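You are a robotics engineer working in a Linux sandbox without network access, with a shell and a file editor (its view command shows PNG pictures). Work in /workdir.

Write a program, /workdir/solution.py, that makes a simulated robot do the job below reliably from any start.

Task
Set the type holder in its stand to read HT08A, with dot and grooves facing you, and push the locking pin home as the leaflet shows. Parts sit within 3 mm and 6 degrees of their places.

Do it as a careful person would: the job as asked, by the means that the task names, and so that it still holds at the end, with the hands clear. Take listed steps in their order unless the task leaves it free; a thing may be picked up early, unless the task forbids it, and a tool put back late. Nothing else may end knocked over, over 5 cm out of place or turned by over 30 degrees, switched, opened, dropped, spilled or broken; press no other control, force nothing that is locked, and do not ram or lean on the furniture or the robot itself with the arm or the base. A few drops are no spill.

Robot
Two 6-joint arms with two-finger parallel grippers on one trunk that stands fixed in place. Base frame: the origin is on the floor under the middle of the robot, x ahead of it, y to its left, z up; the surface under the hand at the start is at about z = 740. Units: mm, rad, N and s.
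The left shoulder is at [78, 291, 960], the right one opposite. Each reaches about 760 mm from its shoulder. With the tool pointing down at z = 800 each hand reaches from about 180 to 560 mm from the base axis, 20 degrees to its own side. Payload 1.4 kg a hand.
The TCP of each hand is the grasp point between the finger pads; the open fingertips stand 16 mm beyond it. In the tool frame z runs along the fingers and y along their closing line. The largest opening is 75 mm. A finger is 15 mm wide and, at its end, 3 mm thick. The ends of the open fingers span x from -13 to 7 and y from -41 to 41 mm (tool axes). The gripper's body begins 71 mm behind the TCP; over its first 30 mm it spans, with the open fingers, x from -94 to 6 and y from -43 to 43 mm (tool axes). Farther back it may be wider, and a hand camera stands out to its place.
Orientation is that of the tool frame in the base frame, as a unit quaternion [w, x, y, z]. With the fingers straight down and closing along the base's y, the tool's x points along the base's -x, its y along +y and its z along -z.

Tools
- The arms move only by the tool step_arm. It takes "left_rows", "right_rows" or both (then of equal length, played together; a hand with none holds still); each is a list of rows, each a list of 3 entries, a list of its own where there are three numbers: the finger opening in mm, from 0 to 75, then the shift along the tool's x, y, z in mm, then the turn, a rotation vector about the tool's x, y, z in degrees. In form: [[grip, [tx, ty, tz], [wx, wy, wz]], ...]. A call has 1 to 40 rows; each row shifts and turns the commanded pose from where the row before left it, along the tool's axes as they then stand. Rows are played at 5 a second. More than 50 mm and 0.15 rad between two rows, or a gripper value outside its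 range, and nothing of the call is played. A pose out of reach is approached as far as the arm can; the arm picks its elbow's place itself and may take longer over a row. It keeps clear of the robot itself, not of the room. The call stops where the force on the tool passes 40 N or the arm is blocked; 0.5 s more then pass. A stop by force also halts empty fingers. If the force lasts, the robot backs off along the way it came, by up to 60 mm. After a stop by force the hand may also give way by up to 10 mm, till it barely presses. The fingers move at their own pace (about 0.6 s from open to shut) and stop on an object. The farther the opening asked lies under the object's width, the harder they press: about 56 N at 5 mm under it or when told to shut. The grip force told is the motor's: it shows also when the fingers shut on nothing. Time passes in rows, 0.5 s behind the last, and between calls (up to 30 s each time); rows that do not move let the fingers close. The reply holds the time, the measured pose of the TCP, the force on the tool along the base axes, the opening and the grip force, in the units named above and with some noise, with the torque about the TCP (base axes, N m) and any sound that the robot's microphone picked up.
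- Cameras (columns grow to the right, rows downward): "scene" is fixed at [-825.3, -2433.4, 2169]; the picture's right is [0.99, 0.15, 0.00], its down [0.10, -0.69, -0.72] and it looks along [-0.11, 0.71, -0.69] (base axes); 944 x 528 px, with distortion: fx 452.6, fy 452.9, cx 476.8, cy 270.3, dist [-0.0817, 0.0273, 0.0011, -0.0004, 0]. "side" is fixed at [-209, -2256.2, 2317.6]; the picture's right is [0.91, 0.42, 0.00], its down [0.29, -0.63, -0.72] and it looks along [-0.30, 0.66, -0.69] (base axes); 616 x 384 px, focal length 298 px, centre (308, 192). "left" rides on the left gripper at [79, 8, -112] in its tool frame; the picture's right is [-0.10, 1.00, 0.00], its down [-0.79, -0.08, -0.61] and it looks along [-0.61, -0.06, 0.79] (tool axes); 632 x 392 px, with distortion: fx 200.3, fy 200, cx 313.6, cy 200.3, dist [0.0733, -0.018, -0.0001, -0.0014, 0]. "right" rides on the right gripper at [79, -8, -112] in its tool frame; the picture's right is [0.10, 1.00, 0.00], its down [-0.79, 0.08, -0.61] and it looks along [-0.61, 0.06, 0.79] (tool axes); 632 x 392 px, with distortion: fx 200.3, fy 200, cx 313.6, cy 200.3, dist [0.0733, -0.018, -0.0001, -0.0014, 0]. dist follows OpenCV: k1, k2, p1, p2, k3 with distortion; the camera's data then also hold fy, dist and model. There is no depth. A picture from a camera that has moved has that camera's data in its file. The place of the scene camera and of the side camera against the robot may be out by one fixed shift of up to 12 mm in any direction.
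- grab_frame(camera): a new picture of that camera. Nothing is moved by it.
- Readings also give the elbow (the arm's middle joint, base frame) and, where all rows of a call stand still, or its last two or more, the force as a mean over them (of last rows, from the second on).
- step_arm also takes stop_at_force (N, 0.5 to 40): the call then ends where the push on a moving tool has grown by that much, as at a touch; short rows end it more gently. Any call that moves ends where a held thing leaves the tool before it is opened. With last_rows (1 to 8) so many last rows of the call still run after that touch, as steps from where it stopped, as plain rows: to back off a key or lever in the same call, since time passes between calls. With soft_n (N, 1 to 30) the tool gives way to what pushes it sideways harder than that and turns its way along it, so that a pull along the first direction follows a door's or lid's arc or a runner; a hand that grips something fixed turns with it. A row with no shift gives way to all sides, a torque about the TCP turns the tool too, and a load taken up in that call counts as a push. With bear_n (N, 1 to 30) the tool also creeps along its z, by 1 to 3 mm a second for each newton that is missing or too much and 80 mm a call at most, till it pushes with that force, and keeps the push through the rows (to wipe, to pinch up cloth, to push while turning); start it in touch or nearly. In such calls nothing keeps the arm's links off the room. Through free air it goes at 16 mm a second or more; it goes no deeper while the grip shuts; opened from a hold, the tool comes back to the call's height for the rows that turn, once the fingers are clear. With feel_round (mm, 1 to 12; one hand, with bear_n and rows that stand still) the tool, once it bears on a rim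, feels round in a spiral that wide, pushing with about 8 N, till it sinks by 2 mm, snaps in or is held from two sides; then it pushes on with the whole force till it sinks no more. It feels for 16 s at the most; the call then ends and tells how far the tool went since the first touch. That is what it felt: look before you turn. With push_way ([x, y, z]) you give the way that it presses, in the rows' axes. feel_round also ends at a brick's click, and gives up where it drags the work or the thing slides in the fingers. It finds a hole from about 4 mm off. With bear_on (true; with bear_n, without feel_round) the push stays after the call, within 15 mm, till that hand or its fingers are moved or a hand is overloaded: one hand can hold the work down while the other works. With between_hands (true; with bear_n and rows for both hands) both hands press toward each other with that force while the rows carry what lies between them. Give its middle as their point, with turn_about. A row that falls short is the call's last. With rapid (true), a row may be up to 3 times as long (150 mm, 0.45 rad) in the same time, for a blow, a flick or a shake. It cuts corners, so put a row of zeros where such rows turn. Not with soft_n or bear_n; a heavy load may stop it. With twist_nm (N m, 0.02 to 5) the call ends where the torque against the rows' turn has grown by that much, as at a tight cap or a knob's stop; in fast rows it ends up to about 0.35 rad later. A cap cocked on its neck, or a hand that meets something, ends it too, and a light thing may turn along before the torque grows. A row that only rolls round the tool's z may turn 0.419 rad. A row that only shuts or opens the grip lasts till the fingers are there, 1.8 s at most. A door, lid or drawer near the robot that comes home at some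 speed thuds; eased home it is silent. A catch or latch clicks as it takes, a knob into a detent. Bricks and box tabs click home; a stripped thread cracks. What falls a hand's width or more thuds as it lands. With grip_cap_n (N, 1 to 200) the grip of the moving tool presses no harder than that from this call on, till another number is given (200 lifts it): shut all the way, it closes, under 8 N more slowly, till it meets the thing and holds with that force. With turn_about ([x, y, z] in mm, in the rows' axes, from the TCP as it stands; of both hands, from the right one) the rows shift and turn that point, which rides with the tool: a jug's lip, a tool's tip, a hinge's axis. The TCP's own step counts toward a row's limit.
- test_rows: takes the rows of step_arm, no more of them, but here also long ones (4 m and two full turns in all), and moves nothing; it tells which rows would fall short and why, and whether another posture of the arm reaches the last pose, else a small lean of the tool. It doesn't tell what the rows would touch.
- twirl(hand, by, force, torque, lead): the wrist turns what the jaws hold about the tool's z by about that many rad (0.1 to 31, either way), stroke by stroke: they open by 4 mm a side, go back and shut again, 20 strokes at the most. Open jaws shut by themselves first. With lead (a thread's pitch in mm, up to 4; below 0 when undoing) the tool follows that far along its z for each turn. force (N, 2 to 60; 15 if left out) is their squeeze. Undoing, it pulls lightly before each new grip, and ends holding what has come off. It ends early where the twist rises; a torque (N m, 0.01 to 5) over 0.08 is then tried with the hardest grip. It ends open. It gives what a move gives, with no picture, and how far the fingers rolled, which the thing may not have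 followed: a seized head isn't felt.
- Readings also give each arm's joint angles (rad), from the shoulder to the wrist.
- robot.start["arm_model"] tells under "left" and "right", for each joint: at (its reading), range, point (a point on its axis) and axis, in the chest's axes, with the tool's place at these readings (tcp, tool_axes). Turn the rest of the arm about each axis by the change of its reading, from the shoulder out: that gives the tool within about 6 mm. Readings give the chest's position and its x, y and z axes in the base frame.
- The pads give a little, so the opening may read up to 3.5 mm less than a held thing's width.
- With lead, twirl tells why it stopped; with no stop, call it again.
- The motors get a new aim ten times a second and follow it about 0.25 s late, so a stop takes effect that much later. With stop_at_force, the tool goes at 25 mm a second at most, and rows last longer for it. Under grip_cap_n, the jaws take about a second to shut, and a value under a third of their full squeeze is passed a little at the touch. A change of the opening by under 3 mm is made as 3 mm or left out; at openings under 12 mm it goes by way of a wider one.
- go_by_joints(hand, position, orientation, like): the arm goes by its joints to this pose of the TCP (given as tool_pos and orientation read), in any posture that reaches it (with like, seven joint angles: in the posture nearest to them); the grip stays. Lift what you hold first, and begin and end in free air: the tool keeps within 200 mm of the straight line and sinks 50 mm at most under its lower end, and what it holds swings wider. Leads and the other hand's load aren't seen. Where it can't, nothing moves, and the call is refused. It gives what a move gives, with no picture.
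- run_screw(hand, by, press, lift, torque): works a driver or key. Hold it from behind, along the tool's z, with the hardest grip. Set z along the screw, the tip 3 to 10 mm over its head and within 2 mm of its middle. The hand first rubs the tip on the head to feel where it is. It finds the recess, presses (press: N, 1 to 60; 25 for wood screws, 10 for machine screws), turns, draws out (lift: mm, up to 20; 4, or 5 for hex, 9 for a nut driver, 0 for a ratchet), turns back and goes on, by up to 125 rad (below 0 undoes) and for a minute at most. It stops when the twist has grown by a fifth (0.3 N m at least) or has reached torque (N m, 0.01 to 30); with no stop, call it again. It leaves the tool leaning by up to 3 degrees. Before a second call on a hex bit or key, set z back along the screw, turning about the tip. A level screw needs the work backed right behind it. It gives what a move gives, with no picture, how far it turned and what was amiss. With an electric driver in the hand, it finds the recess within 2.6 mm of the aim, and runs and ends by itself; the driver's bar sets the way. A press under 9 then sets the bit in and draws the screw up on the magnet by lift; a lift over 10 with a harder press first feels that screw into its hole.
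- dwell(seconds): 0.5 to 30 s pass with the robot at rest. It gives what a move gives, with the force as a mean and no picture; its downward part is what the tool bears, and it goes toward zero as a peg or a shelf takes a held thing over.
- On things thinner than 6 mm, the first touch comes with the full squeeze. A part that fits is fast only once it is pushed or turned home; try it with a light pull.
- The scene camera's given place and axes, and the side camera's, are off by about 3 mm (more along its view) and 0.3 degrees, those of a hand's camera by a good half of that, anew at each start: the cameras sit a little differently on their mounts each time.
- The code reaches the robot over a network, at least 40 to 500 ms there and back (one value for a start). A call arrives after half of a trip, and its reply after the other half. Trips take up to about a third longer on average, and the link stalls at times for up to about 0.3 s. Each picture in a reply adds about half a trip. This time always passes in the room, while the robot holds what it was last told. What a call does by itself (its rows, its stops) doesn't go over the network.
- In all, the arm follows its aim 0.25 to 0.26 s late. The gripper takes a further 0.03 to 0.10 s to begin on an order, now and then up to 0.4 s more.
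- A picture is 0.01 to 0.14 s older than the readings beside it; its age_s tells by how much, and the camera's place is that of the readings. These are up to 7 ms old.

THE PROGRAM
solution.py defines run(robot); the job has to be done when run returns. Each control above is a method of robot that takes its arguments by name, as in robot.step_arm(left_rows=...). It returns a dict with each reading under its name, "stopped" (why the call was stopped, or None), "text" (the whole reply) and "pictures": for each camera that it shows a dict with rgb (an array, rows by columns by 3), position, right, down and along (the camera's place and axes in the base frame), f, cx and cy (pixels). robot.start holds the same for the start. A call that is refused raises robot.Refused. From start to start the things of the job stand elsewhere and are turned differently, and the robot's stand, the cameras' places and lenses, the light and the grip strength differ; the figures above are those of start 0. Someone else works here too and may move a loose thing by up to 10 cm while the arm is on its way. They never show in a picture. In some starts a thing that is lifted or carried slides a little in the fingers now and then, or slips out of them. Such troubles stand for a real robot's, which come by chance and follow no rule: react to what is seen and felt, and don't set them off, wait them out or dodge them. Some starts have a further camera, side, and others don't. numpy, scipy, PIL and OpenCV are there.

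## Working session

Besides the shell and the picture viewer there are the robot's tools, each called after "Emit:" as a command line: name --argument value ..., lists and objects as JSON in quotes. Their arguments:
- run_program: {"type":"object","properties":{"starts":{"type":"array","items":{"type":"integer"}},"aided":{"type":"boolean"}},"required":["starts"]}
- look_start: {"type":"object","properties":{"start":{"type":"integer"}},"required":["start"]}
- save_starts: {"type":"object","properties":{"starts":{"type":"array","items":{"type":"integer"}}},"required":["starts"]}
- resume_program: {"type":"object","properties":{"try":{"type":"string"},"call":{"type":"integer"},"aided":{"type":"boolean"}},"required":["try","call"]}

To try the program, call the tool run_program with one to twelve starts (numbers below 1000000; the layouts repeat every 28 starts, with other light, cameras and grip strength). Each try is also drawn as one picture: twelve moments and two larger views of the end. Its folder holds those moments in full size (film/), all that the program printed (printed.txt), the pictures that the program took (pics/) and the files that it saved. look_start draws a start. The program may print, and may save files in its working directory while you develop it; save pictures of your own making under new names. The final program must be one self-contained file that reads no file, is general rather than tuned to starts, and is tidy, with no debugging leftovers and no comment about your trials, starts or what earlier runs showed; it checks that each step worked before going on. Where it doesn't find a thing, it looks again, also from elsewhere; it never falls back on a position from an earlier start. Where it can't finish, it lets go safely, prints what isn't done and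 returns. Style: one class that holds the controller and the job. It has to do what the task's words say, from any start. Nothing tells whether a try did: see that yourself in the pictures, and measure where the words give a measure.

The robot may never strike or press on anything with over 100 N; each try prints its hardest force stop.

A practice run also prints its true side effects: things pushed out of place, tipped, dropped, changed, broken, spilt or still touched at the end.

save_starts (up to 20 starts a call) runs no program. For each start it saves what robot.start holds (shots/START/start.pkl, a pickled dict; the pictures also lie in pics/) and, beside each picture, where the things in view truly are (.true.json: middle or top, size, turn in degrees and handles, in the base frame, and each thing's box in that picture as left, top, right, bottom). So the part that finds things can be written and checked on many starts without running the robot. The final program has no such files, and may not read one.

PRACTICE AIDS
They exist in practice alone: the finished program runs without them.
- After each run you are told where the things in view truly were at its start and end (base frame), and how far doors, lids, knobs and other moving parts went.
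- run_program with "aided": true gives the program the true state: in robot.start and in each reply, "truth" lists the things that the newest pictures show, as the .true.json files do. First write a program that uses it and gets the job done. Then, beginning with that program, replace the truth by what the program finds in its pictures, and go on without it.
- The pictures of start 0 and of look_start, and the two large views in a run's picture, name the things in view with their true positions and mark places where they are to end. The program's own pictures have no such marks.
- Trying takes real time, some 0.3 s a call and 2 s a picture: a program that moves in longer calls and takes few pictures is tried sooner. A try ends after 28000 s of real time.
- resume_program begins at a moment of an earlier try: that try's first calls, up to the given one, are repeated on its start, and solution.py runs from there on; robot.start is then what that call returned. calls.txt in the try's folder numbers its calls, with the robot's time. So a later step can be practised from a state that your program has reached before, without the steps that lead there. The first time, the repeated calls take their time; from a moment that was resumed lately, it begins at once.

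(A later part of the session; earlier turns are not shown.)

```bash
cd /workdir; cat src/g_hold.py
```

```text
# ---------------------------------------------------------------- ways to hold and seat the parts

PAD = 10.0  # from the TCP to the middle of a fingertip's pad
ENDWISE = 40.0  # a grip that is wider holds a type by its ends
SKEW = np.array([40.0, 18.0, 5.0])  # degrees: how far a grasp may be turned, leant and pitched
JAMMING = 22.0  # degrees: turned by much more, a standing type or the pin's head jams between the fingers
REGRASP = 5.0  # the cost of setting a part down to grip it anew
PIN_ROLLS = (rx((-20, 0, 20))[:, None] @ rz((0, 180))).reshape(-1, 4, 4)
ALL_ROUND, FROM_ABOVE = range(-180, 180, 10), range(110, 251, 10)
HAND_CORNERS, CORNER_ROOM = (values[ConvexHull(hand_points(26)[0]).vertices] for values in hand_points(26))
PAD_POINTS = np.array([(x, 0, z) for z in range(14, -14, -2) for x in range(6, -34, -2)
                       if x > np.interp(-z, -FINGER[:, 0], FINGER[:, 1])], float)


def slides(across, along):
    """The ways in which a part may shift and turn between the fingers."""
    x, z, pitch = lattice(across, along, range(-33, 34, 3)).T
    return shift(x, 0, z + PAD) @ ry(pitch) @ shift(z=-PAD)


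def grasps_on(box, turns, across, along, pitches, weight, centre):
    """Tool poses that pinch a box along the y axis of each turn, and what each costs for a weak hold."""
    x, z, pitch = lattice(across, along, pitches).T
    tools = (shift(*box.mean(axis=0)) @ turns[:, None] @ shift(x, 0, z) @ ry(pitch) @ shift(z=-PAD)).reshape(-1, 4, 4)
    touching = box_distance(apply(tools, PAD_POINTS), box[None]) < 0
    enough = touching.sum(axis=1) > 1.15 * min(np.min(box[1] - box[0]), 14)
    tools, touching = tools[enough], touching[enough]
    share = touching / touching.sum(axis=1, keepdims=True)
    middle = share @ PAD_POINTS
    patch = np.sum(share * norm(PAD_POINTS - middle[:, None]), axis=1)
    lever = norm((apply(inv(tools), [centre])[:, 0] - middle)[:, ::2])
    return tools, (10 + 0.15 * weight * lever) / patch + 0.1 * np.abs(middle[:, 0] + 2)


def equip(shape, size, weight, centre, sink, holds, rests):
    """Adds to a shape its grasps and its poses of rest on a table, with their costs.

    sink is how far the fingers go beyond a grasp to be sure of its depth."""
    shape.size, shape.weight, shape.centre, shape.sink = np.array(size), weight, np.array(centre, float), sink
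    shape.reach = norm(shape.skin - centre).max()
    shape.grasps, shape.costs = map(np.concatenate, zip(*[grasps_on(*hold, weight, centre) for hold in holds]))
    shape.rests = [(shift(z=-apply(turn, shape.skin)[:, 2].min()) @ turn @ shift(*-shape.centre * [1, 1, 0]), cost)
                   for turn, cost in rests]


def span(shape, grasps):
    """The width of a part between the fingers."""
    by_shaft = (shape is PIN) & (grasps[..., 0, 3] + PAD * grasps[..., 0, 2] < -8)
    return np.where(by_shaft, 5.0, shape.size[np.abs(grasps[..., :3, 1]).argmax(axis=-1)])


equip(TYPE, 2 * TYPE_HALF, 0.6, (0, 0, 0), 1.0,
      [(TYPE.boxes[0], rz((0, 90, 180, 270)), (-3, 0, 3), (-18, -10, 0, 6, 11, 15, 18), ALL_ROUND),
       (TYPE.boxes[0], rx((-90, 90)), (-2, 2), (-2, 2), ALL_ROUND)],
      [(rx(0), 0), (rx(90), 2), (rx(-90), 2), (ry(90), 2), (ry(-90), 2)])
equip(HOLDER, 2 * HEAD_HALF, 4.6, (0, 0, -21), 1.0,
      [(HOLDER.boxes[0], rz((0, 180)), (-30, -15, 0, 15, 30), (-5, 0, 4), ALL_ROUND),
       (HOLDER.boxes[0], rx((-90, 90)), (-36, -28, -20, 20, 28, 36), (-6, 0, 6), ALL_ROUND)],
      [(rx(0), 0.5), (ry(90), 1), (ry(-90), 1)])
equip(PIN, (18, 14, 14), 0.4, (-12, 0, 0), 3.5,
      [(PIN.boxes[1], PIN_ROLLS, (-3, 0, 3), (0, 2, 4), FROM_ABOVE),
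       (PIN.boxes[1] + [(0, 0, 0), (0, 0, 3)], rz((-90, 90)), (-3, 0, 3), (5, 6.5), FROM_ABOVE),
       (np.array([(-90, -2.5, -2.5), (-4, 2.5, 2.5)]), PIN_ROLLS, range(-30, 31, 15), (3.5, 5), FROM_ABOVE)],
      [(ry(-2.9), 0)])
TYPE.slides = slides(range(-20, 21, 2), range(-20, 31, 2))
HOLDER.slides = slides(range(-48, 49, 3), range(-30, 34, 3))
PIN.slides = slides([0], (0, 3))
TYPE.costs += 3.0 * (span(TYPE, TYPE.grasps) != 14)
PIN.costs += 6.0 * (span(PIN, PIN.grasps) != 14)
PIN.costs += norm(PIN.grasps[:, 0, :3] + [np.cos(0.45), 0, np.sin(0.45)])


# A seat is one way to set a part. hole: its mouth (z outward); foot: the end of the part that enters; low: the foot's
# point that leads; depth, least (mm): how far it goes in, and how far it has to be led; lean (degrees), bias and
# hover (mm): how it comes; press, keep, slide and push (N): the forces to land, to stay down, to rub and to finish.


def holder_seats(stand):
    return [Record(hole=stand @ shift(z=SEAT), foot=shift(z=-HOLDER_HEIGHT), low=SHANK_RADIUS * way, depth=39.0,
                   least=39.0, lean=13.0, bias=4.0, hover=25.0, press=3.0, keep=2.0, slide=4.0, push=8.0, cost=0.0,
                   hands=HANDS) for way in (EX, -EY)]


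def type_seats(holder, slot):
    return [Record(hole=holder @ shift((slot - 2) * SLOT_PITCH), foot=shift(z=-TYPE_HALF[2]),
                   low=np.array([7.0, back, 0]), depth=SLOT_DEPTH, least=8.0, lean=lean, bias=bias, hover=33.0,
                   press=2.5, keep=3.0, slide=4.2, push=4.0, cost=0.3 * (back < 0) + 2.0 * (lean < 20), hands=HANDS)
            for lean, bias in ((21.0, 5.8), (14.0, 4.2)) for back in (7, -7)]


def pin_seats(holder):
    return [Record(hole=holder @ shift(*PIN_HOLE) @ ry(90) @ rz(roll), foot=shift(-PIN_SHAFT) @ ry(90), low=0 * EX,
                   depth=90.0, least=87.5, lean=0.0, bias=0.0, hover=22.0, push=12.0, cost=0.0, hands=HANDS[1:])
            for roll in (0, -20, 20)]


def seat_pose(seat, height, aside=0.0, lean=0.0):
    """The part's pose with its foot so far out of the hole, moved and leaning towards its low point."""
    way = unit(seat.low)
    return (seat.hole @ shift(*(seat.low + aside * way + height * EZ))
            @ frame(rotation(np.cross(EZ, way) * np.radians(lean))) @ shift(*-seat.low) @ inv(seat.foot))


def in_bore(tip, depth, within):
    """Whether a pin, with its tip at this pose in the mouth's frame, is so deep and passes so near the middle."""
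    return tip[2, 3] < -depth and tip[2, 2] > 0.8 and norm(apply(tip, -tip[2, 3] * EZ)[:2]) < within


def way_up(tools):
    """The steepest way up that the part between open fingers doesn't bar."""
    return unit(EZ - tools[..., :3, 1] * tools[..., 2:3, 1])


def moved(M, by):
    return shift(*np.moveaxis(by, -1, 0)) @ M


def askew(tools, skews):
    """Tool poses turned, leant and pitched about their pads; closing fingers turn a loose part along."""
    pads = (shift(*np.moveaxis(tools[..., :3, 3] + PAD * tools[..., :3, 2], -1, 0))
            @ spin(2, np.arctan2(tools[..., 1, 1], tools[..., 0, 1])))
    return pads @ rz(skews[..., 0]) @ ry(skews[..., 1]) @ rx(skews[..., 2]) @ inv(pads) @ tools


def crowding(room, barred=np.inf):
    """The cost of having only so much room."""
    return np.where(room > 1, 6 / (1 + np.maximum(room, 1)), barred + 3 * (1 - room))


def alike(poses, pose):
    return (norm(poses[:, :3, 3] - pose[:3, 3]) < 15) & (angle_between(poses, pose) < 25)


def cheapest_chain(start, efforts, prices, weak, finish):
    """The costs of the best way over one to three rests, and those rests.

    Costs are by hand and grasp: start to pick the part up, efforts to reach it at each rest, weak for the hold and
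    finish to seat it. Without finish the way ends at its first rest."""
    onward, worth = finish, prices
    for _ in range(0 if finish is None else 3):
        worth = prices + REGRASP + np.min(efforts + (weak + onward), axis=(1, 2))
        onward = np.minimum(finish, np.min(efforts + worth[:, None, None], axis=0))
    chain = [np.argmin(np.min(start + efforts, axis=(1, 2)) + worth)]
    while finish is not None and len(chain) < 3:
        side, k = np.unravel_index(np.argmin(efforts[chain[-1]] + weak + onward), finish.shape)
        if finish[side, k] <= onward[side, k]:
            break
        chain.append(np.argmin(efforts[:, side, k] + worth))
    return start + efforts[chain[0]] + worth[chain[0]], chain


def title(name):
    return f"type {name}" if len(name) == 1 else name
```

```bash
cd /workdir; cat src/q_job.py
```

```text
    # ------------------------------------------------------------ handling

    def check_place(self, hand, thing, reach):
        """Makes sure that a part still lies about where it was; gives its pose by the arm's reckoning."""
        view, before = self.look(hand), thing.pose
        refit(thing, [view], spread((2, 2, 0.4), (0.4, 0.4, 3)), across_view(view, before[:3, 3], reach) * [1, 1, 0],
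              self.others(thing), reaches=(3, 2, 1.5, 1.5), wobble=0.2)
        if thing.samples < 25:
            thing.pose = before
        elif thing.agreement < 0.33 or norm(thing.pose[:3, 3] - before[:3, 3]) > reach + 2:
            thing.pose = before
            self.lose(thing)
            raise Trouble(f"the {title(thing.name)} is not where it was")
        return view.reckoned @ inv(view.pose) @ thing.pose

    def grasp(self, thing, step):
        hand, arm = step.hand, self.arms[step.hand]
        tool = askew(thing.pose @ step.grasp, step.skew)
        way = way_up(tool)
        self.move(hand, self.raised(hand, tool, way), [tool])
        tool = askew(self.check_place(hand, thing, 9) @ step.grasp, step.skew)
        arm.grip = step.opening
        self.straight(hand, moved(tool, 28 * way), 14)
        tool = askew(self.check_place(hand, thing, 4) @ step.grasp, step.skew)
        self.straight(hand, moved(tool, 3 * way), 6)
        self.settle(hand, moved(tool, 3 * way))
        self.straight(hand, moved(tool, -thing.shape.sink * way), 2)
        self.set_grip(hand, 0)
        arm.held, arm.stops, thing.grip, thing.lifted = thing, 0, inv(step.grasp), True
        self.check_hold(hand)

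    def check_hold(self, hand):
        thing = self.arms[hand].held
        if not -3.5 < self.opening(hand) - span(thing.shape, inv(thing.grip)) < 1.5:
            self.arms[hand].held = None
            self.lose(thing)
            raise Trouble(f"the {title(thing.name)} is not in the grip")

    def lose(self, thing):
        if self.parts.get(thing.name) is thing or thing.lifted:
            self.last_seen[thing.name if thing.sure else None] = thing.pose[:3, 3]
        self.forget(thing)

    def two_views(self, hand, points, axis, anchored):
        """This hand's picture, and so many from the other hand that the points show from two sides of an axis."""
        held, views, eyes = [arm.held for arm in self.arms.values() if arm.held], [], []
        for k in range(3):
            across = unit(np.cross(axis, eyes[-1] if eyes else EZ))
            view = self.look_at(other_hand(hand), points, lambda sight: abs(sight @ across)) if k else self.look(hand)
            if view is None:
                break
            view.trusted = not anchored or anchor(view, self.fixed, self.others(*self.fixed) + held)
            views.append(view)
            if view.trusted and in_sight(view, np.array(points), ()).any():
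                eyes.append(unit(view.pose[:3, 3] - np.mean(points, axis=0)))
            if len(eyes) == 2:
                break
        return views

    def measure_grip(self, hand, points, axis, anchored, again=False):
        """Finds how the part sits in the hand; gives its pose in the tool as the arm reckons it."""
        thing = self.arms[hand].held
        self.check_hold(hand)
        views, others, shape = self.two_views(hand, points, axis, anchored), self.others(), detailed(thing)
        tool, blind = views[0].pose @ inv(true_mount(self.arms[hand])), not views[0].trusted and len(views) > 2
        views, side_views = views[blind:], views[1:]

        def fitted(pose, move, turn, *rounds):
            seen = sighting(shape, pose)
            for reaches in rounds:
                refit(seen, views, spread(3 if blind else move, turn, tool), others=others, reaches=reaches,
                      wobble=0.3 if anchored else 0.8)
            return seen

        slid = thing.shape.slides @ thing.grip
        slid = tool @ slid[box_distance(apply(inv(slid), [PAD * EZ])[:, 0], shape.boxes) < 7]
        poses = distinct(slid, edge_score(shape.sketch, slid, fit_for(shape, views), 1), 10, shape.boxes[0], 5)
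        fits = [fitted(pose, (3, 0.7, 3), (0.7, 4, 0.7), (4, 3, 2, 2, 1.5), (2, 1.5, 1.5))
                for pose in [tool @ thing.grip, *poses]]
        if again:
            fits[0] = fitted(tool @ thing.grip, (1, 0.5, 1), (0.5, 1, 0.5), (2, 2, 1.5, 1.5))
        merits = np.array([fit.agreement for fit in fits]) * (shape is not PIN or bool(side_views))
        if shape is PIN:  # its pitch doesn't show to the hand's own camera
            merits += edge_score(shape.sketch, np.array([fit.pose for fit in fits]), fit_for(shape, side_views), 1)
        merits[0] += 0.16 if again else 0.05
        best = fits[merits.argmax()]
        thing.pose, thing.agreement = best.pose, best.agreement
        thing.grip = inv(tool) @ best.pose
        return inv(self.tool(hand)) @ best.pose

    def let_go(self, hand):
        arm = self.arms[hand]
        thing, arm.held = arm.held, None
        self.follow(hand, [self.tool(hand)])
        self.set_grip(hand, span(thing.shape, inv(thing.grip)) + 9)
        self.rise(hand)
        self.set_grip(hand, 75)

    def set_down(self, hand, thing, rest):
        self.move(hand, self.raised(hand, rest @ inv(thing.grip)), [rest @ inv(thing.grip)])
        self.check_hold(hand)
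        self.straight(hand, shift(z=25) @ rest @ inv(thing.grip), 12)
        tool = rest @ inv(self.measure_grip(hand, [apply(thing.pose, thing.shape.centre) - 10 * EZ], EZ, False))
        if not self.access(hand, thing, rest, inv(thing.grip)[None], held=True)[0][0] < np.inf:
            return self.rise(hand)
        self.straight(hand, shift(z=3) @ tool, 6)
        self.settle(hand, shift(z=3) @ tool)
        for depth in range(2, 20, 4):
            self.straight(hand, shift(z=-depth) @ tool, 2)
            if self.tool(hand)[2, 3] > tool[2, 3] - depth + 2:
                break
        self.let_go(hand)
        thing.pose = rest
        self.rested.append((thing.name, rest))

    def lay_down(self, hand):
        """Lays what a hand holds on an open place, however it sits in the grip."""
        thing, load = self.arms[hand].held, self.load(hand)
        places, prices = self.open_places(thing)
        tools = (places[:, None] @ OUTLOOKS).reshape(-1, 4, 4)
        tools = shift(z=TABLE + 2 - apply(tools, np.vstack([HAND_CORNERS, load]))[..., 2].min(axis=1)) @ tools
        heights = apply(tools @ thing.grip, [thing.shape.centre])[:, 0, 2]
        ups = np.array([rest[2, :3] for rest, _ in thing.shape.rests])
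        upright = np.max((tools @ thing.grip)[:, 2, :3] @ ups.T, axis=1)
        costs = self.effort(hand, tools) + heights / 3 - 9 * upright + np.repeat(prices, len(OUTLOOKS))
        some = np.argsort(costs)[:300]
        tool = tools[some[np.argmin(costs[some] + crowding(self.clearance(hand, tools[some], load=load)))]]
        with self.risking(hand, tool):
            self.move(hand, self.raised(hand, tool), [tool])
            self.straight(hand, tool, 5)
            self.let_go(hand)
        self.lose(thing)

    def lead_in(self, hand, thing, seat, grip):
        """Leans the part into the hole's mouth, rubs it to the far wall, sets it upright and lowers it.

        Gives whether it went in."""
        def tool(height, aside=0.0, lean=0.0):
            return seat_pose(seat, height, aside, lean) @ inv(grip)

        def lead(*stops):
            """A stop holds the rows to it, height, aside, lean, press, sideways force and that force's turn."""
            rows = np.vstack([np.linspace(a[1:], b[1:], b[0] + 1)[1:] for a, b in zip(stops, stops[1:])])
            forces = rows[:, 4:5] * (rz(rows[:, 5])[:, :3, :3] @ unit(seat.low)) - np.outer(rows[:, 3], EZ)
            point = apply(grip @ seat.foot, seat.low)
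            self.follow(hand, [tool(*row[:3]) for row in rows], forces @ seat.hole[:3, :3].T, point)
            return apply(inv(seat.hole) @ self.tool(hand), point) - seat.low

        arm, bias, lean, press, slide = self.arms[hand], -seat.bias, seat.lean, seat.press, seat.slide
        self.straight(hand, tool(3, bias, lean), 2)
        self.settle(hand, tool(3, bias, lean), 0.7)
        landed = (-2, bias, lean, press, 0, 0)
        rim = lead((0, 3, bias, lean, 0, 0, 0), (4, *landed), (1, *landed))[2] - 1
        arm.goal = solve_joints(arm, tool(rim, bias, lean))[0]
        rubbing = [(3, rim, 0, lean, seat.keep, slide, turn) for turn in (0, 50, -50, 50, -50, 0)]
        upright, entered = (8, rim - 3, 0, 0, press, slide / 2, 0), (3, -11, 0, 0, press, slide / 4, 0)
        lead((0, rim, bias, lean, seat.keep, 0, 0), *rubbing)
        at = lead(rubbing[-1], upright)
        if at[2] > -2 or norm(at[:2]) > 7 or lead(upright, entered)[2] > -6.5:
            return False
        depths = np.linspace(seat.least, seat.depth, 9)
        room = self.clearance(hand, np.array([seat_pose(seat, -depth) for depth in depths]) @ inv(thing.grip))
        depth = depths[np.flatnonzero(np.r_[room[1:] < 1.5, True])[0]]
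        push = seat.push if depth == seat.depth else press
        lead(entered, (int(depth / 4), -depth, 0, 0, press, 0, 0), (3, -depth, 0, 0, push, 0, 0))
        return True

    def find_bore(self, hand, seat, grip):
        """Pokes round the bore's mouth with the pin's tip; gives the grip as it is then seen in the bore, or None."""
        probe = PROBES[sum(name == "pin" for name, _ in self.misses) % len(PROBES)]
        for down, aside in (0 * probe, probe, -probe):
            outside, inside = (seat.hole @ shift(down, aside, height) @ inv(grip @ seat.foot) for height in (5, -19))
            self.straight(hand, outside, 6)
            self.settle(hand, outside)
            self.straight(hand, inside, 3, hold=3)
            if (inv(seat.hole) @ self.tool(hand) @ grip @ seat.foot)[2, 3] < -11:
                grip = self.measure_grip(hand, apply(seat.hole, np.outer((3, 12), EZ)), seat.hole[:3, 2], True)
                return grip if in_bore(inv(seat.hole) @ self.arms[hand].held.pose @ seat.foot, 6, 5) else None
            self.straight(hand, outside, 6)
        return None

    def drive(self, hand, seat, grip):
        """Pushes the pin along the bore and firmly home. Where it sticks, its tip is swung round."""
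        def tip():
            return inv(seat.hole) @ self.tool(hand) @ grip @ seat.foot

        def push(depths, force, swings=np.eye(4)):
            poses = mouth @ swings @ shift(z=-np.array(depths)) @ inv(grip @ seat.foot)
            self.follow(hand, poses, -force * seat.hole[:3, 2], grip[:3, 3])

        depth, forces = -tip()[2, 3], [7, 5, 3]
        mouth = seat.hole @ shift(*apply(tip(), depth * EZ)[:2])
        while depth < seat.depth and forces:
            depths = spaced(depth, min(depth + 16, seat.depth + 2), 4)[1:]
            push(depths, 0)
            depth = depths[-1]
            if -tip()[2, 3] < min(depth - 4, seat.depth - 8):
                push([2 - tip()[2, 3]], forces.pop(), SWINGS)
                depth = -tip()[2, 3]
        for _ in range(3):
            for force in np.linspace(0, seat.push, 4)[1:]:
                push([depth], force)
            if -tip()[2, 3] < depth + 2 or depth > seat.depth + 8:
                break
            depth = -tip()[2, 3]

    def insert(self, hand, thing, seat):
        axis, mouth, grip = seat.hole[:3, 2], seat.hole[:3, 3], thing.grip

        def tool(height, aside=0.0, lean=seat.lean):
            return seat_pose(seat, height, aside, lean) @ inv(grip)

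        self.move(hand, self.raised(hand, tool(seat.hover, 2)), [tool(0), tool(-seat.least, 0, 0)])
        for height, aside in ((seat.hover, 2), (6, -seat.bias / 2)):
            self.check_hold(hand)
            self.straight(hand, tool(height, aside), 8)
            grip = self.measure_grip(hand, [mouth + 2 * axis, apply(thing.pose @ seat.foot, -EZ)], axis, True,
                                     height < seat.hover)
            if not self.seating(hand, thing, seat, inv(thing.grip)[None], True)[0] < np.inf:
                return self.rise(hand)
        self.give_way(hand, [tool(0), tool(-seat.least - 30, 0, 0), shift(z=50) @ tool(-seat.least, 0, 0)])
        entered = False
        try:
            if thing.shape is PIN:
                seen = self.find_bore(hand, seat, grip)
                entered, grip = seen is not None, grip if seen is None else seen
            else:
                entered = self.lead_in(hand, thing, seat, grip)
        finally:
            if not entered:
                self.straight(hand, tool(seat.hover), 6)
        if not entered:
            self.misses.append((thing.name, seat.index))
            raise Trouble(f"the {title(thing.name)} didn't go in")
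        self.finish(hand, thing, seat, grip)

    def finish(self, hand, thing, seat, grip):
        """Takes a part that has entered its seat home, lets go of it and checks it."""
        try:
            if thing.shape is PIN:
                self.give_way(hand, [seat_pose(seat, -share * seat.depth) @ inv(grip) for share in (0.5, 1.2)])
                self.drive(hand, seat, grip)
        except Trouble as trouble:
            print(trouble)
        finally:
            self.let_go(hand)
        self.check_seat(thing, seat, [self.look(hand)])

    def check_seat(self, thing, seat, views):
        """Measures from the front how far a part stands out of its seat. If it is home, it counts as fixed."""
        axis, home, others = seat.hole[:3, 2], seat_pose(seat, -seat.depth), self.others(thing)
        thing.pose, heights = home, np.outer(np.arange(-1, seat.depth + 3, 0.7), axis)
        for side in (0, -0.6, 0.6):
            front = self.look_from([seat.hole[:3, 3] + 8 * axis], unit(self.stand.pose[:3, :3] @ [side, -1, 0.7]))
            views = views + [front] * bool(front)
            seen = [view for view in views if anchor(view, self.fixed, self.others(*self.fixed))]
            thing.pose = home
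            refit(thing, seen, spread((0.7, 0.7, 4), 1.2, seat.hole), heights, others, reaches=(2, 2, 1.5, 1.5),
                  wobble=0.3)
            proud = (thing.pose[:3, 3] - home[:3, 3]) @ axis
            if thing.agreement > 0.36 and proud < 1.5:
                break
        if thing.agreement < 0.36:
            self.lose(thing)
            raise Trouble(f"the {title(thing.name)} isn't seen in its place")
        if thing.shape is TYPE:
            read = sighting(TYPE, thing.pose)
            read_type(read, sum(read_view(view, thing.pose, others) for view in seen), others)
            if read.sure and (read.name != thing.name or angle_between(read.pose, home) > 45):
                self.forget(thing)
                self.things.append(read)
                self.enrol(read)
                raise Trouble(f"the slot for {thing.name} reads wrong")
        if proud > 1.8:
            raise Trouble(f"the {title(thing.name)} isn't home")
        self.fixed.append(thing)

    # ------------------------------------------------------------ the job

    def seats(self, name):
        seats = holder_seats(self.stand.pose)
        if name != "holder":
            holder = self.parts["holder"].pose if self.done("holder") else seat_pose(seats[0], -seats[0].depth)
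            seats = pin_seats(holder) if name == "pin" else type_seats(holder, WORD.index(name))
        for index, seat in enumerate(seats):
            seat.index, seat.cost = index, seat.cost + self.misses.count((name, index))
        return seats

    def best_plan(self, thing, seats, only):
        """The plan for a part; one with a skew grip if there is none, or if grips have failed here."""
        step, bearer = self.plan(thing, seats, only, 0), self.holding(thing)
        failures = sum(norm(tool[:3, 3] - thing.pose[:3, 3]) < thing.shape.reach + 15 for _, tool in self.failures)
        if bearer or only == "seat" or step and failures < 2:
            return step
        return self.plan(thing, seats, only, 12)

    def carry(self, thing, seats, only=None):
        """One carry of a part: to its seat or to an open place, as the plan has it. Gives whether there was a way."""
        step = self.best_plan(thing, seats, only)
        if step is None and (self.holding(thing) or only != "seat" and self.shifted.count(thing.name) < 4):
            self.shifted.append(thing.name)
            step = self.best_plan(thing, (), "rest")
        if step:
            self.perform(thing, step, only == "seat")
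        return bool(step)

    def perform(self, thing, step, entered):
        if not self.holding(thing):
            with self.risking(step.hand, askew(thing.pose @ step.grasp, step.skew)):
                self.grasp(thing, step)
                if entered:
                    return self.finish(step.hand, thing, step.seat, thing.grip)
                self.rise(step.hand)
                self.check_hold(step.hand)
        if step.seat:
            with self.risking(step.hand, seat_pose(step.seat, -step.seat.least) @ step.grasp):
                self.insert(step.hand, thing, step.seat)
        elif step.rest is None:
            self.lay_down(step.hand)
        else:
            with self.risking(step.hand, step.rest @ step.grasp):
                self.set_down(step.hand, thing, step.rest)

    @contextmanager
    def risking(self, hand, tool):
        """If a step fails, later plans shun its tool pose."""
        self.failures.append((hand, tool))
        yield
        self.failures.pop()

    def put_aside(self, thing):
        return self.carry(thing, self.seats(thing.name) if thing.sure and thing.name in ORDER else (), "rest")

    def make_room(self, part, boxes, pose, gap):
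        """Puts aside the nearest other loose part within a gap of some boxes; gives whether there was one."""
        things = [thing for thing in self.others(part, *self.fixed) if thing.name in ORDER]
        gaps = [box_distance(apply(inv(pose) @ thing.pose, thing.shape.skin), boxes).min() for thing in things]
        for i in np.argsort(gaps):
            if gaps[i] < gap and self.shifted.count(things[i].name) < 4:
                self.shifted.append(things[i].name)
                if self.put_aside(things[i]):
                    return True
        return False

    def done(self, name):
        return self.parts.get(name) in self.fixed

    def unread(self):
        return [thing for thing in self.things if thing.shape is TYPE and self.parts.get(thing.name) is not thing]

    def find(self, name):
        """One more effort to find a part: where it was last seen, among unread types, or all over the table."""
        shape = {"holder": HOLDER, "pin": PIN}.get(name, TYPE)
        unread = self.unread() if shape is TYPE else []
        fresh = [thing for thing in unread if not thing.inspected]
        spares_known = set(LETTERS) - set(WORD) <= set(self.parts)
        loose = [thing for thing in unread if spares_known or thing.pose[2, 3] < TABLE + 19]
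        if name in self.last_seen or None in self.last_seen:
            point = self.last_seen.pop(name if name in self.last_seen else None)
            self.search(shape, self.look_round(point), self.area & (norm(COLUMNS - point[:2]) < 190))
        elif fresh:
            self.inspect(max(fresh, key=merit))
        elif loose:
            thing = max(loose, key=merit)
            thing.inspected = False
            self.carry(thing, self.seats(name), "rest")
        else:
            self.surveys.append(name)
            count = self.surveys.count(name)
            self.search(shape, self.survey((10 + 8 * count) * (-1) ** count), dilate(self.area, 8 * count - 7) > 0)

    def advance(self, name):
        """The next thing to be done for a part."""
        thing, seats = self.parts.get(name), self.seats(name)
        for arm in self.arms.values():
            if arm.held:
                return self.carry(thing, seats) if arm.held is thing else self.put_aside(arm.held)
        if thing is None:
            return self.find(name)
        if not thing.sure and not self.inspect(thing):
            if self.parts.get(name) is not thing:
                return None
            only = "rest"
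        else:
            boxes, gap = (HOLDER.hiding, 38) if name == "holder" else (thing.shape.boxes, 8)
            if self.make_room(thing, boxes, seat_pose(seats[0], -seats[0].depth), gap):
                return None
            only = "seat" if name == "pin" and in_bore(inv(seats[0].hole) @ thing.pose @ seats[0].foot, 0, 10) else None
        if not self.carry(thing, seats, only) and not self.make_room(thing, thing.shape.boxes, thing.pose, 90):
            self.lose(thing)
            raise Trouble(f"no way to grip the {title(name)}")

    def recover(self):
        """Brings both hands up clear, open unless they still hold a part that isn't caught fast."""
        for hand, arm in self.arms.items():
            if arm.held and arm.stops > 1:
                thing, arm.held = arm.held, None
                self.lose(thing)
            try:
                if arm.held:
                    self.check_hold(hand)
                    self.rise(hand)
            except Trouble as trouble:
                print(trouble)
            if not arm.held and arm.grip < 75:
                self.set_grip(hand, max(arm.grip, 24, self.opening(hand) + 9))
                self.rise(hand)
                self.set_grip(hand, 75)

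    def attempt(self, action, *arguments):
        """Does an action; after a mishap it tells of it and gets the hands clear."""
        try:
            return action(*arguments)
        except Exception as mishap:
            print(mishap)
            if action != self.recover:
                self.attempt(self.recover)

    def work(self):
        self.attempt(self.take_stock)
        for name in ORDER if self.room else ():
            for _ in range(60):
                if not self.done(name) and (name in self.parts or self.surveys.count(name) < 6):
                    self.attempt(self.advance, name)
            if not self.done(name):
                break
        for hand, arm in self.arms.items():
            for _ in range(2):
                if arm.held:
                    self.attempt(self.put_aside, arm.held)
            self.attempt(self.park, hand)
        missing = [title(name) for name in ORDER if not self.done(name)]
        print("Not in place: " + ", ".join(missing) if missing else f"The holder reads {WORD} and is locked.")


def run(robot):
    TypeSetter(robot).work()
```

```bash
cd /workdir; cat src/m_ctrl.py; cat src/c_hand.py
```

```text
# ---------------------------------------------------------------- the robot and its job

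ORDER = ("holder", *WORD, "pin")
PROBES = np.array([(3.5, 0), (2, 3), (2, -3), (7, 0)])  # mm down and aside
SWINGS = np.array([rz(way) @ rx(-4) @ rz(-way) for way in (0, *range(0, 361, 30), 0)] + [np.eye(4)])
STIFFNESS = np.array([300, 380, 340, 23, 27, 20.0])  # N m / rad
FRICTION = np.radians([0.06, 0.28, 0.14, 0.38, 0.40, 0.42])
BACKLASH = np.radians(0.1)
NUDGES = np.radians(0.7) * hadamard(8)[:, 1:7]  # small moves that leave each joint's play on a known side
CRUISE = 825.0  # the lowest point of a hand and its load in travel
PARKED = {"left": (leaning(290, 335, 950), leaning(350, 335, 1080, 0, 30)),  # aside, and well out of the way
          "right": (leaning(310, -370, 950), leaning(350, -370, 1080, 0, 30))}
OUTLOOKS = leaning(0, 0, 0, *lattice(range(-180, 180, 20), range(-45, 31, 15), (-25, 0, 25)).T)
SPOKES = rz(np.arange(0, 360, 15))[:, :3, 0]
SIGHTS = unit([(0, 0, 1), (0, -0.4, 1), (0.7, -0.2, 1), (-0.7, -0.2, 1)])  # in a camera's frame
SURVEY = {"left": [(260, 290, 900, -10, 0, -30), (360, 320, 900, -80, -5, -15), (520, 290, 890, -100, -15, 10),
                   (540, 180, 900, -120, -5, 30), (350, 100, 910, -130, -30, 20), (490, 40, 890, -130, 10, 5),
                   (230, 70, 930, 0, 15, 20), (510, 30, 900, 70, -25, -25), (470, 340, 890, 80, 20, 10),
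                   (280, 220, 900, 110, -25, 15), (270, 260, 950, 80, 5, -35)],
          "right": [(350, -200, 900, -90, -30, 15), (230, -10, 950, -20, 20, 25), (440, -220, 890, -80, 25, -5),
                    (420, 60, 900, -40, -25, 10), (280, -90, 900, 100, -25, -5), (520, 30, 900, 120, -20, -25),
                    (430, -210, 890, 100, 35, 5), (540, -130, 920, 130, 0, -30), (240, -210, 960, 90, 30, -5)]}


class Trouble(Exception):
    """A step that did not work."""


def other_hand(hand):
    return HANDS[hand == "left"]


class TypeSetter:
    """Drives both arms and does the job."""

    def __init__(self, robot):
        self.robot = robot
        self.reply = robot.start
        self.things, self.fixed, self.parts, self.last_seen = [], [], {}, {}
        self.misses, self.failures, self.shifted, self.rested, self.surveys = [], [], [], [], []
        self.stand = self.area = self.room = self.table = None
        self.arms = {hand: arm_geometry(robot.start["arm_model"][hand]) for hand in HANDS}
        for hand, arm in self.arms.items():
            picture = robot.start["pictures"][hand]
            tool = robot.start["arm_model"][hand]
            arm.aim = axes_frame(tool["tool_axes"], np.array(tool["tcp"]) + SHOULDER_Z * EZ)
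            arm.mount = inv(arm.aim) @ camera_pose(picture)
            arm.lens = lens_of(picture)
            arm.q = arm.goal = solve_joints(arm, arm.aim)[0]
            arm.errors, arm.lag, arm.slack, arm.trim = USUAL_ERRORS, np.zeros(6), np.zeros(6), np.zeros(6)
            arm.grip, arm.hue, arm.held, arm.masks, arm.stops, arm.astray = 75.0, None, None, {}, 0, False

    # ------------------------------------------------------------ readings

    def note(self, reply):
        self.reply = reply
        for hand, arm in self.arms.items():
            q = solve_joints(arm, read_pose(reply, hand))[0]
            arm.q, arm.lag = q, np.clip(arm.lag + (q - arm.q) / BACKLASH, -1, 1)
            if arm.held:
                arm.held.pose = self.tool(hand) @ arm.held.grip
        return reply

    def frames(self, hand):
        """Where the links and the tool truly are."""
        arm = self.arms[hand]
        error = joint_error(arm, gravity_load(link_frames(arm, arm.q)), arm.lag)
        return base_error(arm) @ link_frames(arm, arm.q + error)

    def tool(self, hand):
        return self.frames(hand)[6]

    def motor_angles(self, hand, pose):
        """The joint readings at which the tool truly has this pose."""
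        arm = self.arms[hand]
        q = solve_joints(arm, inv(base_error(arm)) @ pose)[0]
        return q - joint_error(arm, gravity_load(link_frames(arm, q)), arm.lag)

    def opening(self, hand):
        return self.reply[hand + "_width"]

    def holding(self, thing):
        return next((hand for hand in HANDS if self.arms[hand].held is thing), None)

    def clear_pixels(self, hand, view):
        """Where the robot itself is not in a camera's picture."""
        arm, other, width = self.arms[hand], other_hand(hand), round(self.opening(hand))
        if width not in arm.masks:
            arm.masks[width] = own_hand_mask(arm.lens, true_mount(arm), width)
        return 1 - (arm.masks[width] | other_arm_mask(view, self.frames(other), self.opening(other)))

    def look(self, hand):
        arm = self.arms[hand]
        picture = self.robot.grab_frame(camera=hand)["pictures"][hand]
        q = solve_joints(arm, camera_pose(picture) @ inv(arm.mount))[0]
        view = Record(hand=hand, rgb=picture["rgb"], lens=arm.lens, q=q, lag=arm.lag, scatter=np.zeros(6),
                      load=gravity_load(link_frames(arm, q)), voxels=None, tinted=None)
        place_view(arm, view)
        view.clear = self.clear_pixels(hand, view)
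        add_colours(view)
        add_edges(view)
        if arm.hue is not None:
            mark_table(view, arm.hue)
        view.reckoned = view.pose
        if self.table:
            align(view, self.table)
        return view

    # ------------------------------------------------------------ room to move

    def others(self, *apart):
        """The known things but these and those in the hands."""
        return [thing for thing in self.things if not self.holding(thing) and thing not in apart]

    def distance(self, P, apart=()):
        """How far points are from the table, the trunk and all that stands on the table."""
        d = P[..., 2] - TALLEST if self.room is None else room_distance(self.room, P)
        near = P[..., 0] < 230
        d[near] = np.minimum(d[near], box_distance(P[near], TRUNK))
        low = P[..., 2] < TALLEST + 50
        P, gap = P[low], d[low]
        for thing in self.others(*apart):
            near = np.sum((P - thing.pose[:3, 3]) ** 2, axis=1) < (thing.shape.radius + 30) ** 2
            gap[near] = np.minimum(gap[near], box_distance(apply(inv(thing.pose), P[near]), thing.shape.boxes))
        d[low] = gap
        return d

    def body(self, hand, poses, opening, load):
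        """Points of the hand, its load and the forearm at each tool pose, and the room to allow round each."""
        points, room = hand_points(round(self.opening(hand) if opening is None else opening))
        if load is not None:
            points, room = np.vstack([points, load]), np.r_[room, np.zeros(len(load))]
        beads, radii = arm_beads(link_frames(self.arms[hand], solve_joints(self.arms[hand], poses)[0]))
        return np.concatenate([apply(poses, points), beads[:, 5:]], axis=1), np.r_[room, radii[5:]]

    def clearance(self, hand, poses, opening=None, load=None, apart=()):
        """The room that an arm has at each tool pose; load holds points that ride in the tool."""
        bodies = (self.body(hand, some, opening, load) for some in np.array_split(poses, len(poses) // 200 + 1))
        arm = self.arms[hand]
        read = tool_pose(arm, solve_joints(arm, inv(base_error(arm)) @ poses)[0] - arm.errors[:6])
        guard = np.min(box_distance(apply(read, GUARD_BALLS[:, :3]), TRUNK[:1]) - GUARD_BALLS[:, 3], axis=1)
        return np.minimum(np.concatenate([np.min(self.distance(P, apart) - room, axis=1) for P, room in bodies]), guard)

    def arm_gap(self, hand, poses, parked=False):
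        """The room between the arms with one of them at each tool pose, and the other as it is or parked."""
        other = other_hand(hand)
        P, room = self.body(hand, np.asarray(poses), None, self.load(hand))
        some = (np.arange(len(room)) % 5 == 0) | (room > 10)
        P, frames = P[:, some], self.frames(other)
        if parked:
            frames = link_frames(self.arms[other], solve_joints(self.arms[other], PARKED[other][0])[0])
        centres, sizes = arm_beads(frames)
        gap = np.minimum(box_distance(apply(inv(frames[6]), P), HAND_OUTLINE),
                         np.min(norm(P[:, :, None] - centres) - sizes, axis=2) - 20)
        held = self.arms[other].held
        if held:
            gap = np.minimum(gap, box_distance(apply(inv(frames[6] @ held.grip), P), held.shape.boxes))
        return np.min(gap - room[some], axis=1) - 10

    def freedom(self, hand, poses):
        return np.minimum(self.clearance(hand, poses, load=self.load(hand)), self.arm_gap(hand, poses))

    def load(self, hand):
        held = self.arms[hand].held
        return None if held is None else apply(held.grip, held.shape.skin)

    def joint_line(self, hand, A, B, stride=32.0):
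        """Tool poses from A to B with all joints moving evenly."""
        arm = self.arms[hand]
        a, b = solve_joints(arm, np.array([A, B]))[0]
        poses = tool_pose(arm, np.linspace(a, b, 21))
        pace = max(norm(np.diff(poses[:, :3, 3], axis=0)).max() / stride,
                   angle_between(poses[1:], poses[:-1]).max() / (stride * 0.19))
        return list(tool_pose(arm, np.linspace(a, b, int(20 * pace) + 2)[1:]))

    def route(self, hand, goal):
        """Stops on a free way to the goal, or None."""
        start = self.tool(hand)
        ends = np.array([start, goal])
        least = np.minimum(self.freedom(hand, ends) - 1.5, 15)
        tried = {}

        def free(A, B):
            key = A.tobytes() + B.tobytes()
            if key not in tried:
                poses = np.array(self.joint_line(hand, A, B, 14.0))
                gone = norm(poses[:, None, :3, 3] - ends[:, :3, 3])
                need = np.minimum((least + 0.15 * gone).min(axis=1), 15)
                tried[key] = np.all(self.freedom(hand, poses) >= need)
            return tried[key]

        def above(M):
            inward = unit((self.arms[hand].links[0] - M[:3, 3]) * [1, 1, 0])
            poses = [moved(M, up * EZ + back * inward) for up in (35, 70, 110, 160) for back in (0, 45, -45)]
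            return [M] + [pose for pose in poses if solve_joints(self.arms[hand], pose)[1] > 0.05]

        side = 1 if hand == "left" else -1
        hubs = [[]] + [[leaning(x, side * y, 960, -20 * side, 15)] for x, y in ((380, 220), (330, 330), (400, 80))]
        ways = [[start, A, *hub, B, goal] for hub in hubs for A in above(start) for B in above(goal)]
        ways.sort(key=lambda way: norm(np.diff(np.array(way)[:, :3, 3], axis=0)).sum() + 200 * len(way))
        for way in ways:
            if free(*way[:2]) and free(*way[-2:]) and all(free(A, B) for A, B in zip(way[1:-2], way[2:-1])):
                return way
        return None

    # ------------------------------------------------------------ motion

    def rows(self, hand, aims):
        """The rows that take the arm's aim through these poses, and where they leave it."""
        arm, rows = self.arms[hand], []
        end = arm.aim
        for aim in aims:
            count = int(max(norm(aim[:3, 3] - end[:3, 3]) / 45, angle_between(aim, end) / 8)) + 1
            for pose in between(end, aim, count):
                step = inv(end) @ pose
                move, turn = step[:3, 3].round(1), np.degrees(rotation_vector(step)).round(1)
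                rows.append([float(arm.grip), move.tolist(), turn.tolist()])
                end = end @ frame(rotation(np.radians(turn)), move)
        return rows, end

    def play(self, hand, aims):
        rows, self.arms[hand].aim = self.rows(hand, aims)
        for first in range(0, len(rows), 40):
            self.check_arrival(hand, self.robot.step_arm(**{hand + "_rows": rows[first:first + 40]}))

    def check_arrival(self, hand, reply):
        """Takes note of a move's end. If it fell short, the robot's aim is known only roughly from then on."""
        arm, stopped = self.arms[hand], self.note(reply)["stopped"]
        if stopped or "out of reach" in reply["text"]:
            arm.astray = True
            arm.aim = tool_pose(arm, arm.q if stopped else arm.q + arm.slack + self.give(hand, arm.q))
            arm.slack, arm.trim, arm.stops = arm.slack * (not stopped), np.zeros(6), arm.stops + bool(stopped)
            raise Trouble(f"the {hand} arm stopped short: {stopped or 'out of reach'}")

    def renew_aim(self, hand):
        """In free air: makes the robot's aim the one kept here again, if they may have come apart."""
        arm, joints = self.arms[hand], self.reply[hand + "_joint angles"]
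        place, turn = arm.aim[:3, 3].tolist(), np.roll(Rotation.from_matrix(arm.aim[:3, :3]).as_quat(), 1).tolist()
        if arm.astray:
            with suppress(self.robot.Refused):
                reply = self.robot.go_by_joints(hand=hand, position=place, orientation=turn, like=joints)
                self.check_arrival(hand, reply)
                arm.astray = False

    def give(self, hand, q, force=np.zeros(3), at=np.zeros(3)):
        """How far the joints give under the load and a force that a point of the tool is to exert."""
        arm = self.arms[hand]
        frames, weight = link_frames(arm, q), arm.held.shape.weight if arm.held else 0.0
        return (force @ jacobian(frames, apply(frames[6], at))[:3]
                + weight * jacobian(frames, apply(frames[6], 15 * EZ))[2]) / 1000 / STIFFNESS

    def follow(self, hand, poses, force=np.zeros(3), at=np.zeros(3), hold=2):
        """Moves through poses, with leads for friction, the load and a force (one, or one per pose) at a tool point."""
        arm, aims = self.arms[hand], []
        for pose, push in zip(poses, np.broadcast_to(force, (len(poses), 3))):
            goal, margin = solve_joints(arm, pose)
            if margin < -0.3:
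                raise Trouble(f"a place is out of the {hand} arm's reach")
            arm.slack, arm.goal = np.clip(arm.slack + 2 * (goal - arm.goal), -FRICTION, FRICTION), goal
            q = self.motor_angles(hand, pose)
            led = q + arm.slack + arm.trim + self.give(hand, q, push, at)
            aims.append(tool_pose(arm, np.clip(led, np.minimum(arm.ends[:, 0], q), np.maximum(arm.ends[:, 1], q))))
        self.play(hand, aims + aims[-1:] * hold)

    def straight(self, hand, pose, stride=12.0, **options):
        start = self.tool(hand)
        count = int(max(norm(pose[:3, 3] - start[:3, 3]), angle_between(start, pose) / 0.3) / stride) + 1
        self.follow(hand, between(start, pose, count), **options)

    def settle(self, hand, pose, within=0.9):
        arm = self.arms[hand]
        for _ in range(5):
            tool = self.tool(hand)
            if norm(tool[:3, 3] - pose[:3, 3]) < within and angle_between(tool, pose) < 0.6 * within:
                break
            short = self.motor_angles(hand, pose) - arm.q
            arm.slack = np.clip(arm.slack + 1.5 * short, -FRICTION, FRICTION)
            arm.trim = np.clip(arm.trim + 0.5 * short, -0.03, 0.03)
            self.follow(hand, [pose], hold=1)

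    def travel(self, hand, goal):
        """Goes by a free way, if there is one."""
        way = self.route(hand, goal) if self.arm_gap(hand, [goal])[0] > 0 else None
        if not way:
            return False
        poses = [pose for A, B in zip(way, way[1:]) if A is way[0] or not np.allclose(A, B)
                 for pose in self.joint_line(hand, A, B)]
        if self.arm_gap(hand, poses).min() < 50:
            aims = [tool_pose(self.arms[hand], self.motor_angles(hand, pose)) for pose in poses]
            if "would meet" in self.robot.test_rows(**{hand + "_rows": self.rows(hand, aims)[0][:40]})["text"]:
                return False
        self.renew_aim(hand)
        self.follow(hand, poses, hold=3)
        self.renew_aim(hand)
        return True

    def give_way(self, hand, poses):
        """Takes the other arm away if it is near these poses."""
        if self.arm_gap(hand, poses).min() < 30:
            self.park(other_hand(hand), self.arm_gap(hand, poses, True).min() < 20)

    def move(self, hand, goal, further=()):
        self.give_way(hand, [goal, *further])
        for far in (False, True, None):
            if self.travel(hand, goal):
                return
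            if far is not None:
                self.park(other_hand(hand), far)
        raise Trouble(f"no free way for the {hand} arm")

    def park(self, hand, far=False):
        place = PARKED[hand][int(far)]
        if norm(self.tool(hand)[:3, 3] - place[:3, 3]) > 30 and not self.travel(hand, place):
            raise Trouble(f"no free way back for the {hand} arm")

    def raised(self, hand, tool, way=EZ):
        """The tool's pose drawn up to the height of travel, or as near to it as the arm reaches."""
        lowest = self.body(hand, tool[None], None, self.load(hand))[0][..., 2].min()
        poses = moved(tool, np.outer(np.linspace(0, max(CRUISE - lowest, 10) / way[2], 12), way))
        return poses[np.flatnonzero(np.r_[solve_joints(self.arms[hand], poses[1:])[1] < 0.03, True])[0]]

    def rise(self, hand):
        """Goes up clear; a load that lies under the trunk's rim is also drawn forward."""
        tool, way = self.tool(hand), way_up(self.tool(hand))
        if self.arms[hand].held:
            x, _, z = apply(tool, self.load(hand)).T
            way = unit(EZ + EX * np.clip(np.max((TRUNK[0, 1, 0] + 8 - x) / np.maximum(TRUNK[0, 0, 2] - z, 20)), 0, 1))
        high = self.raised(hand, tool, way)
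        self.follow(hand, [twisted(tool, twist_between(tool, high) * share) for share in np.linspace(0.2, 1, 9) ** 2])

    def set_grip(self, hand, opening):
        self.arms[hand].grip = opening
        self.play(hand, [self.arms[hand].aim])


# ---------------------------------------------------------------- the hand's own shape

# A finger from tip to root: z, far edge in x, thickness (tool frame, mm).
FINGER = np.array([(15, -7, 3), (0, -20, 5.5), (-13, -33, 8), (-32, -56, 16), (-42, -87, 20),
                   (-53, -96, 25), (-70, -96, 25)])
FINGER_BACK = 7.0
HAND_BOXES = [((-95, -44, -101), (7, 44, -68)), ((-80, -36, -145), (-8, 36, -101)),
              ((-8, -24, -135), (70, 24, -112)), ((64, -30, -146), (101, 30, -101)),
              ((-82, -40, -205), (-6, 40, -145))]
HAND_OUTLINE = np.array([((-96, -62, -205), (7, 62, -32)), ((-56, -54, -32), (7, 54, 15)),
                         ((7, -30, -146), (101, 30, -101))], float)
TRUNK = np.array([((-110, -490, 799), (150, 490, 860)), ((-110, -40, 860), (-20, 40, 1500)),
                  ((20, 240, 860), (135, 350, 1020)), ((20, -350, 860), (135, -240, 1020))], float)
# The robot's own guard keeps about these balls on the hand (centre, radius) out of the trunk's first box.
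GUARD_BALLS = np.array([(-41, 0, -83, 82), (-29, 0, -38, 71), (67, 0, -125, 36)], float)


def spaced(a, b, gap):
    return np.linspace(a, b, max(2, int(np.ceil(np.max(np.abs(np.subtract(b, a))) / gap)) + 1))


def box_skin(low, high, gap):
    P = np.stack(np.meshgrid(*[spaced(a, b, gap) for a, b in zip(low, high)]), axis=-1).reshape(-1, 3)
    return P[np.any((P == low) | (P == high), axis=1)]


@lru_cache(maxsize=None)
def hand_pieces(opening, gap=10.0):
    """Points on the convex pieces of a hand."""
    pieces = []
    for side in (-1, 1):
        for a, b in zip(FINGER, FINGER[1:]):
            fine = gap * (0.6 if b[0] > -20 else 1.2)
            pieces.append(np.array([(x, side * (opening / 2 + y), z)
                                    for z, edge, thick in spaced(a, b, 1.5 * fine)
                                    for x in spaced(edge, FINGER_BACK, fine) for y in (0, thick)]))
    return pieces + [box_skin(low, high, 1.6 * gap) for low, high in HAND_BOXES]


@lru_cache(maxsize=None)
def hand_points(opening):
    """Points on a hand and the room to allow round each."""
    P = np.unique(np.vstack(hand_pieces(opening, 9.0)[:4] + hand_pieces(opening, 9.0)[6:10]
                            + hand_pieces(opening, 14.0)[4:6] + hand_pieces(opening, 14.0)[10:]), axis=0)
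    return P, np.interp(P[:, 2], (-70, -10, 5), (7, 2, 0))


def box_distance(P, boxes):
    """How far points lie outside the nearest of some boxes."""
    d = np.abs(P[..., None, :] - boxes.mean(axis=1)) - (boxes[:, 1] - boxes[:, 0]) / 2
    return (norm(np.maximum(d, 0)) + np.minimum(d.max(axis=-1), 0)).min(axis=-1)


def fill_hull(mask, uv):
    uv = uv[uv[:, 0] > -900]
    if len(uv) > 2:
        cv2.fillConvexPoly(mask, cv2.convexHull(np.round(uv).astype(np.int32)), 1)


def own_hand_mask(lens, mount, opening):
    mask = np.zeros(lens.size[::-1], np.uint8)
    for piece in hand_pieces(opening, 7.0)[:-3]:
        fill_hull(mask, to_pixels(lens, apply(inv(mount), piece)))
    return dilate(mask, 5)


def arm_beads(frames):
    """Centres and radii of balls that cover an arm from the shoulder to the wrist."""
    p = frames[..., :3, 3]
    t = np.linspace(0, 1, 6)[:, None]
    beads = [p[..., i, None, :] * (1 - t) + p[..., i + 1, None, :] * t for i in (1, 2)]
    return np.concatenate(beads + [p[..., 4:5, :]], axis=-2), np.r_[[50.0] * 6, 62, 60, 55, 50, 45, 42, 45]


def other_arm_mask(view, frames, opening):
    mask = np.zeros(view.lens.size[::-1], np.uint8)
    for piece in hand_pieces(round(opening)):
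        fill_hull(mask, project(view, apply(frames[6], piece)))
    ball = unit(box_skin((-1, -1, -1), (1, 1, 1), 0.5))
    for centre, radius in zip(*arm_beads(frames)):
        fill_hull(mask, project(view, centre + radius * ball))
    return dilate(mask, 5)


# ---------------------------------------------------------------- colours

def add_colours(view):
    logs = np.log(blur(view.rgb, 0.8) + 3)
    view.shade = logs.mean(axis=2)
    logs = blur(logs, 0.8)
    view.hue = logs[..., :2] - logs[..., 1:]


def table_pixels(view):
    x, y = np.meshgrid(np.arange(200, 620, 5), np.arange(-200, 380, 5))
    uv = project(view, np.stack([x, y, 0 * x + TABLE], axis=-1).reshape(-1, 3))
    return uv[lookup(view.clear, uv) > 0]


def table_hue(views):
    """The commonest hue over the work area."""
    hues = np.vstack([sample(view.hue, table_pixels(view)) for view in views])
    hue = np.median(hues, axis=0)
    for _ in range(6):
        hue = hues[np.all(np.abs(hues - hue) < [0.04, 0.06], axis=1)].mean(axis=0)
    return hue


UNSEEN, BARE, WOOD, BLACK, BRASS, RED, OTHER, KNOWN = range(8)


def mark_table(view, hue):
    """Sorts the pixels by colour."""
    tint = view.hue - hue.astype(np.float32)
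    warm, yellow = tint[..., 0], tint[..., 1]
    like = (np.abs(warm) < 0.06) & (np.abs(yellow) < 0.085) & (view.shade > np.log(40)) & (view.clear > 0)
    view.table = erode(dilate(erode(like, 5), 5), 5)
    view.bright = np.median(view.shade[view.table > 0]) if view.table.any() else np.log(120)
    view.grey = view.rgb.mean(axis=2, dtype=np.float32) / np.float32(np.exp(view.bright))
    light = view.shade - view.bright
    steep = norm(np.dstack(np.gradient(view.shade))) > 0.055
    gloss = (yellow < -0.1) & (warm - 0.4 * yellow > 0.045) & (warm < 0.08) & (light < 0)
    black = erode(dilate(view.clear * ((light < -0.95) | (erode(gloss, 2) > 0)), 5), 5)
    view.kinds = (view.clear * np.select(
        [black > 0, warm > 0.75, (yellow > 0.45) & (yellow > 2 * warm + 0.15), (warm > 0.12) & (yellow > 0.1),
         dilate(erode(like & ~steep & (light > -0.6), 3), 3) > 0],
        [BLACK, RED, BRASS, WOOD, BARE], OTHER)).astype(np.uint8)
```

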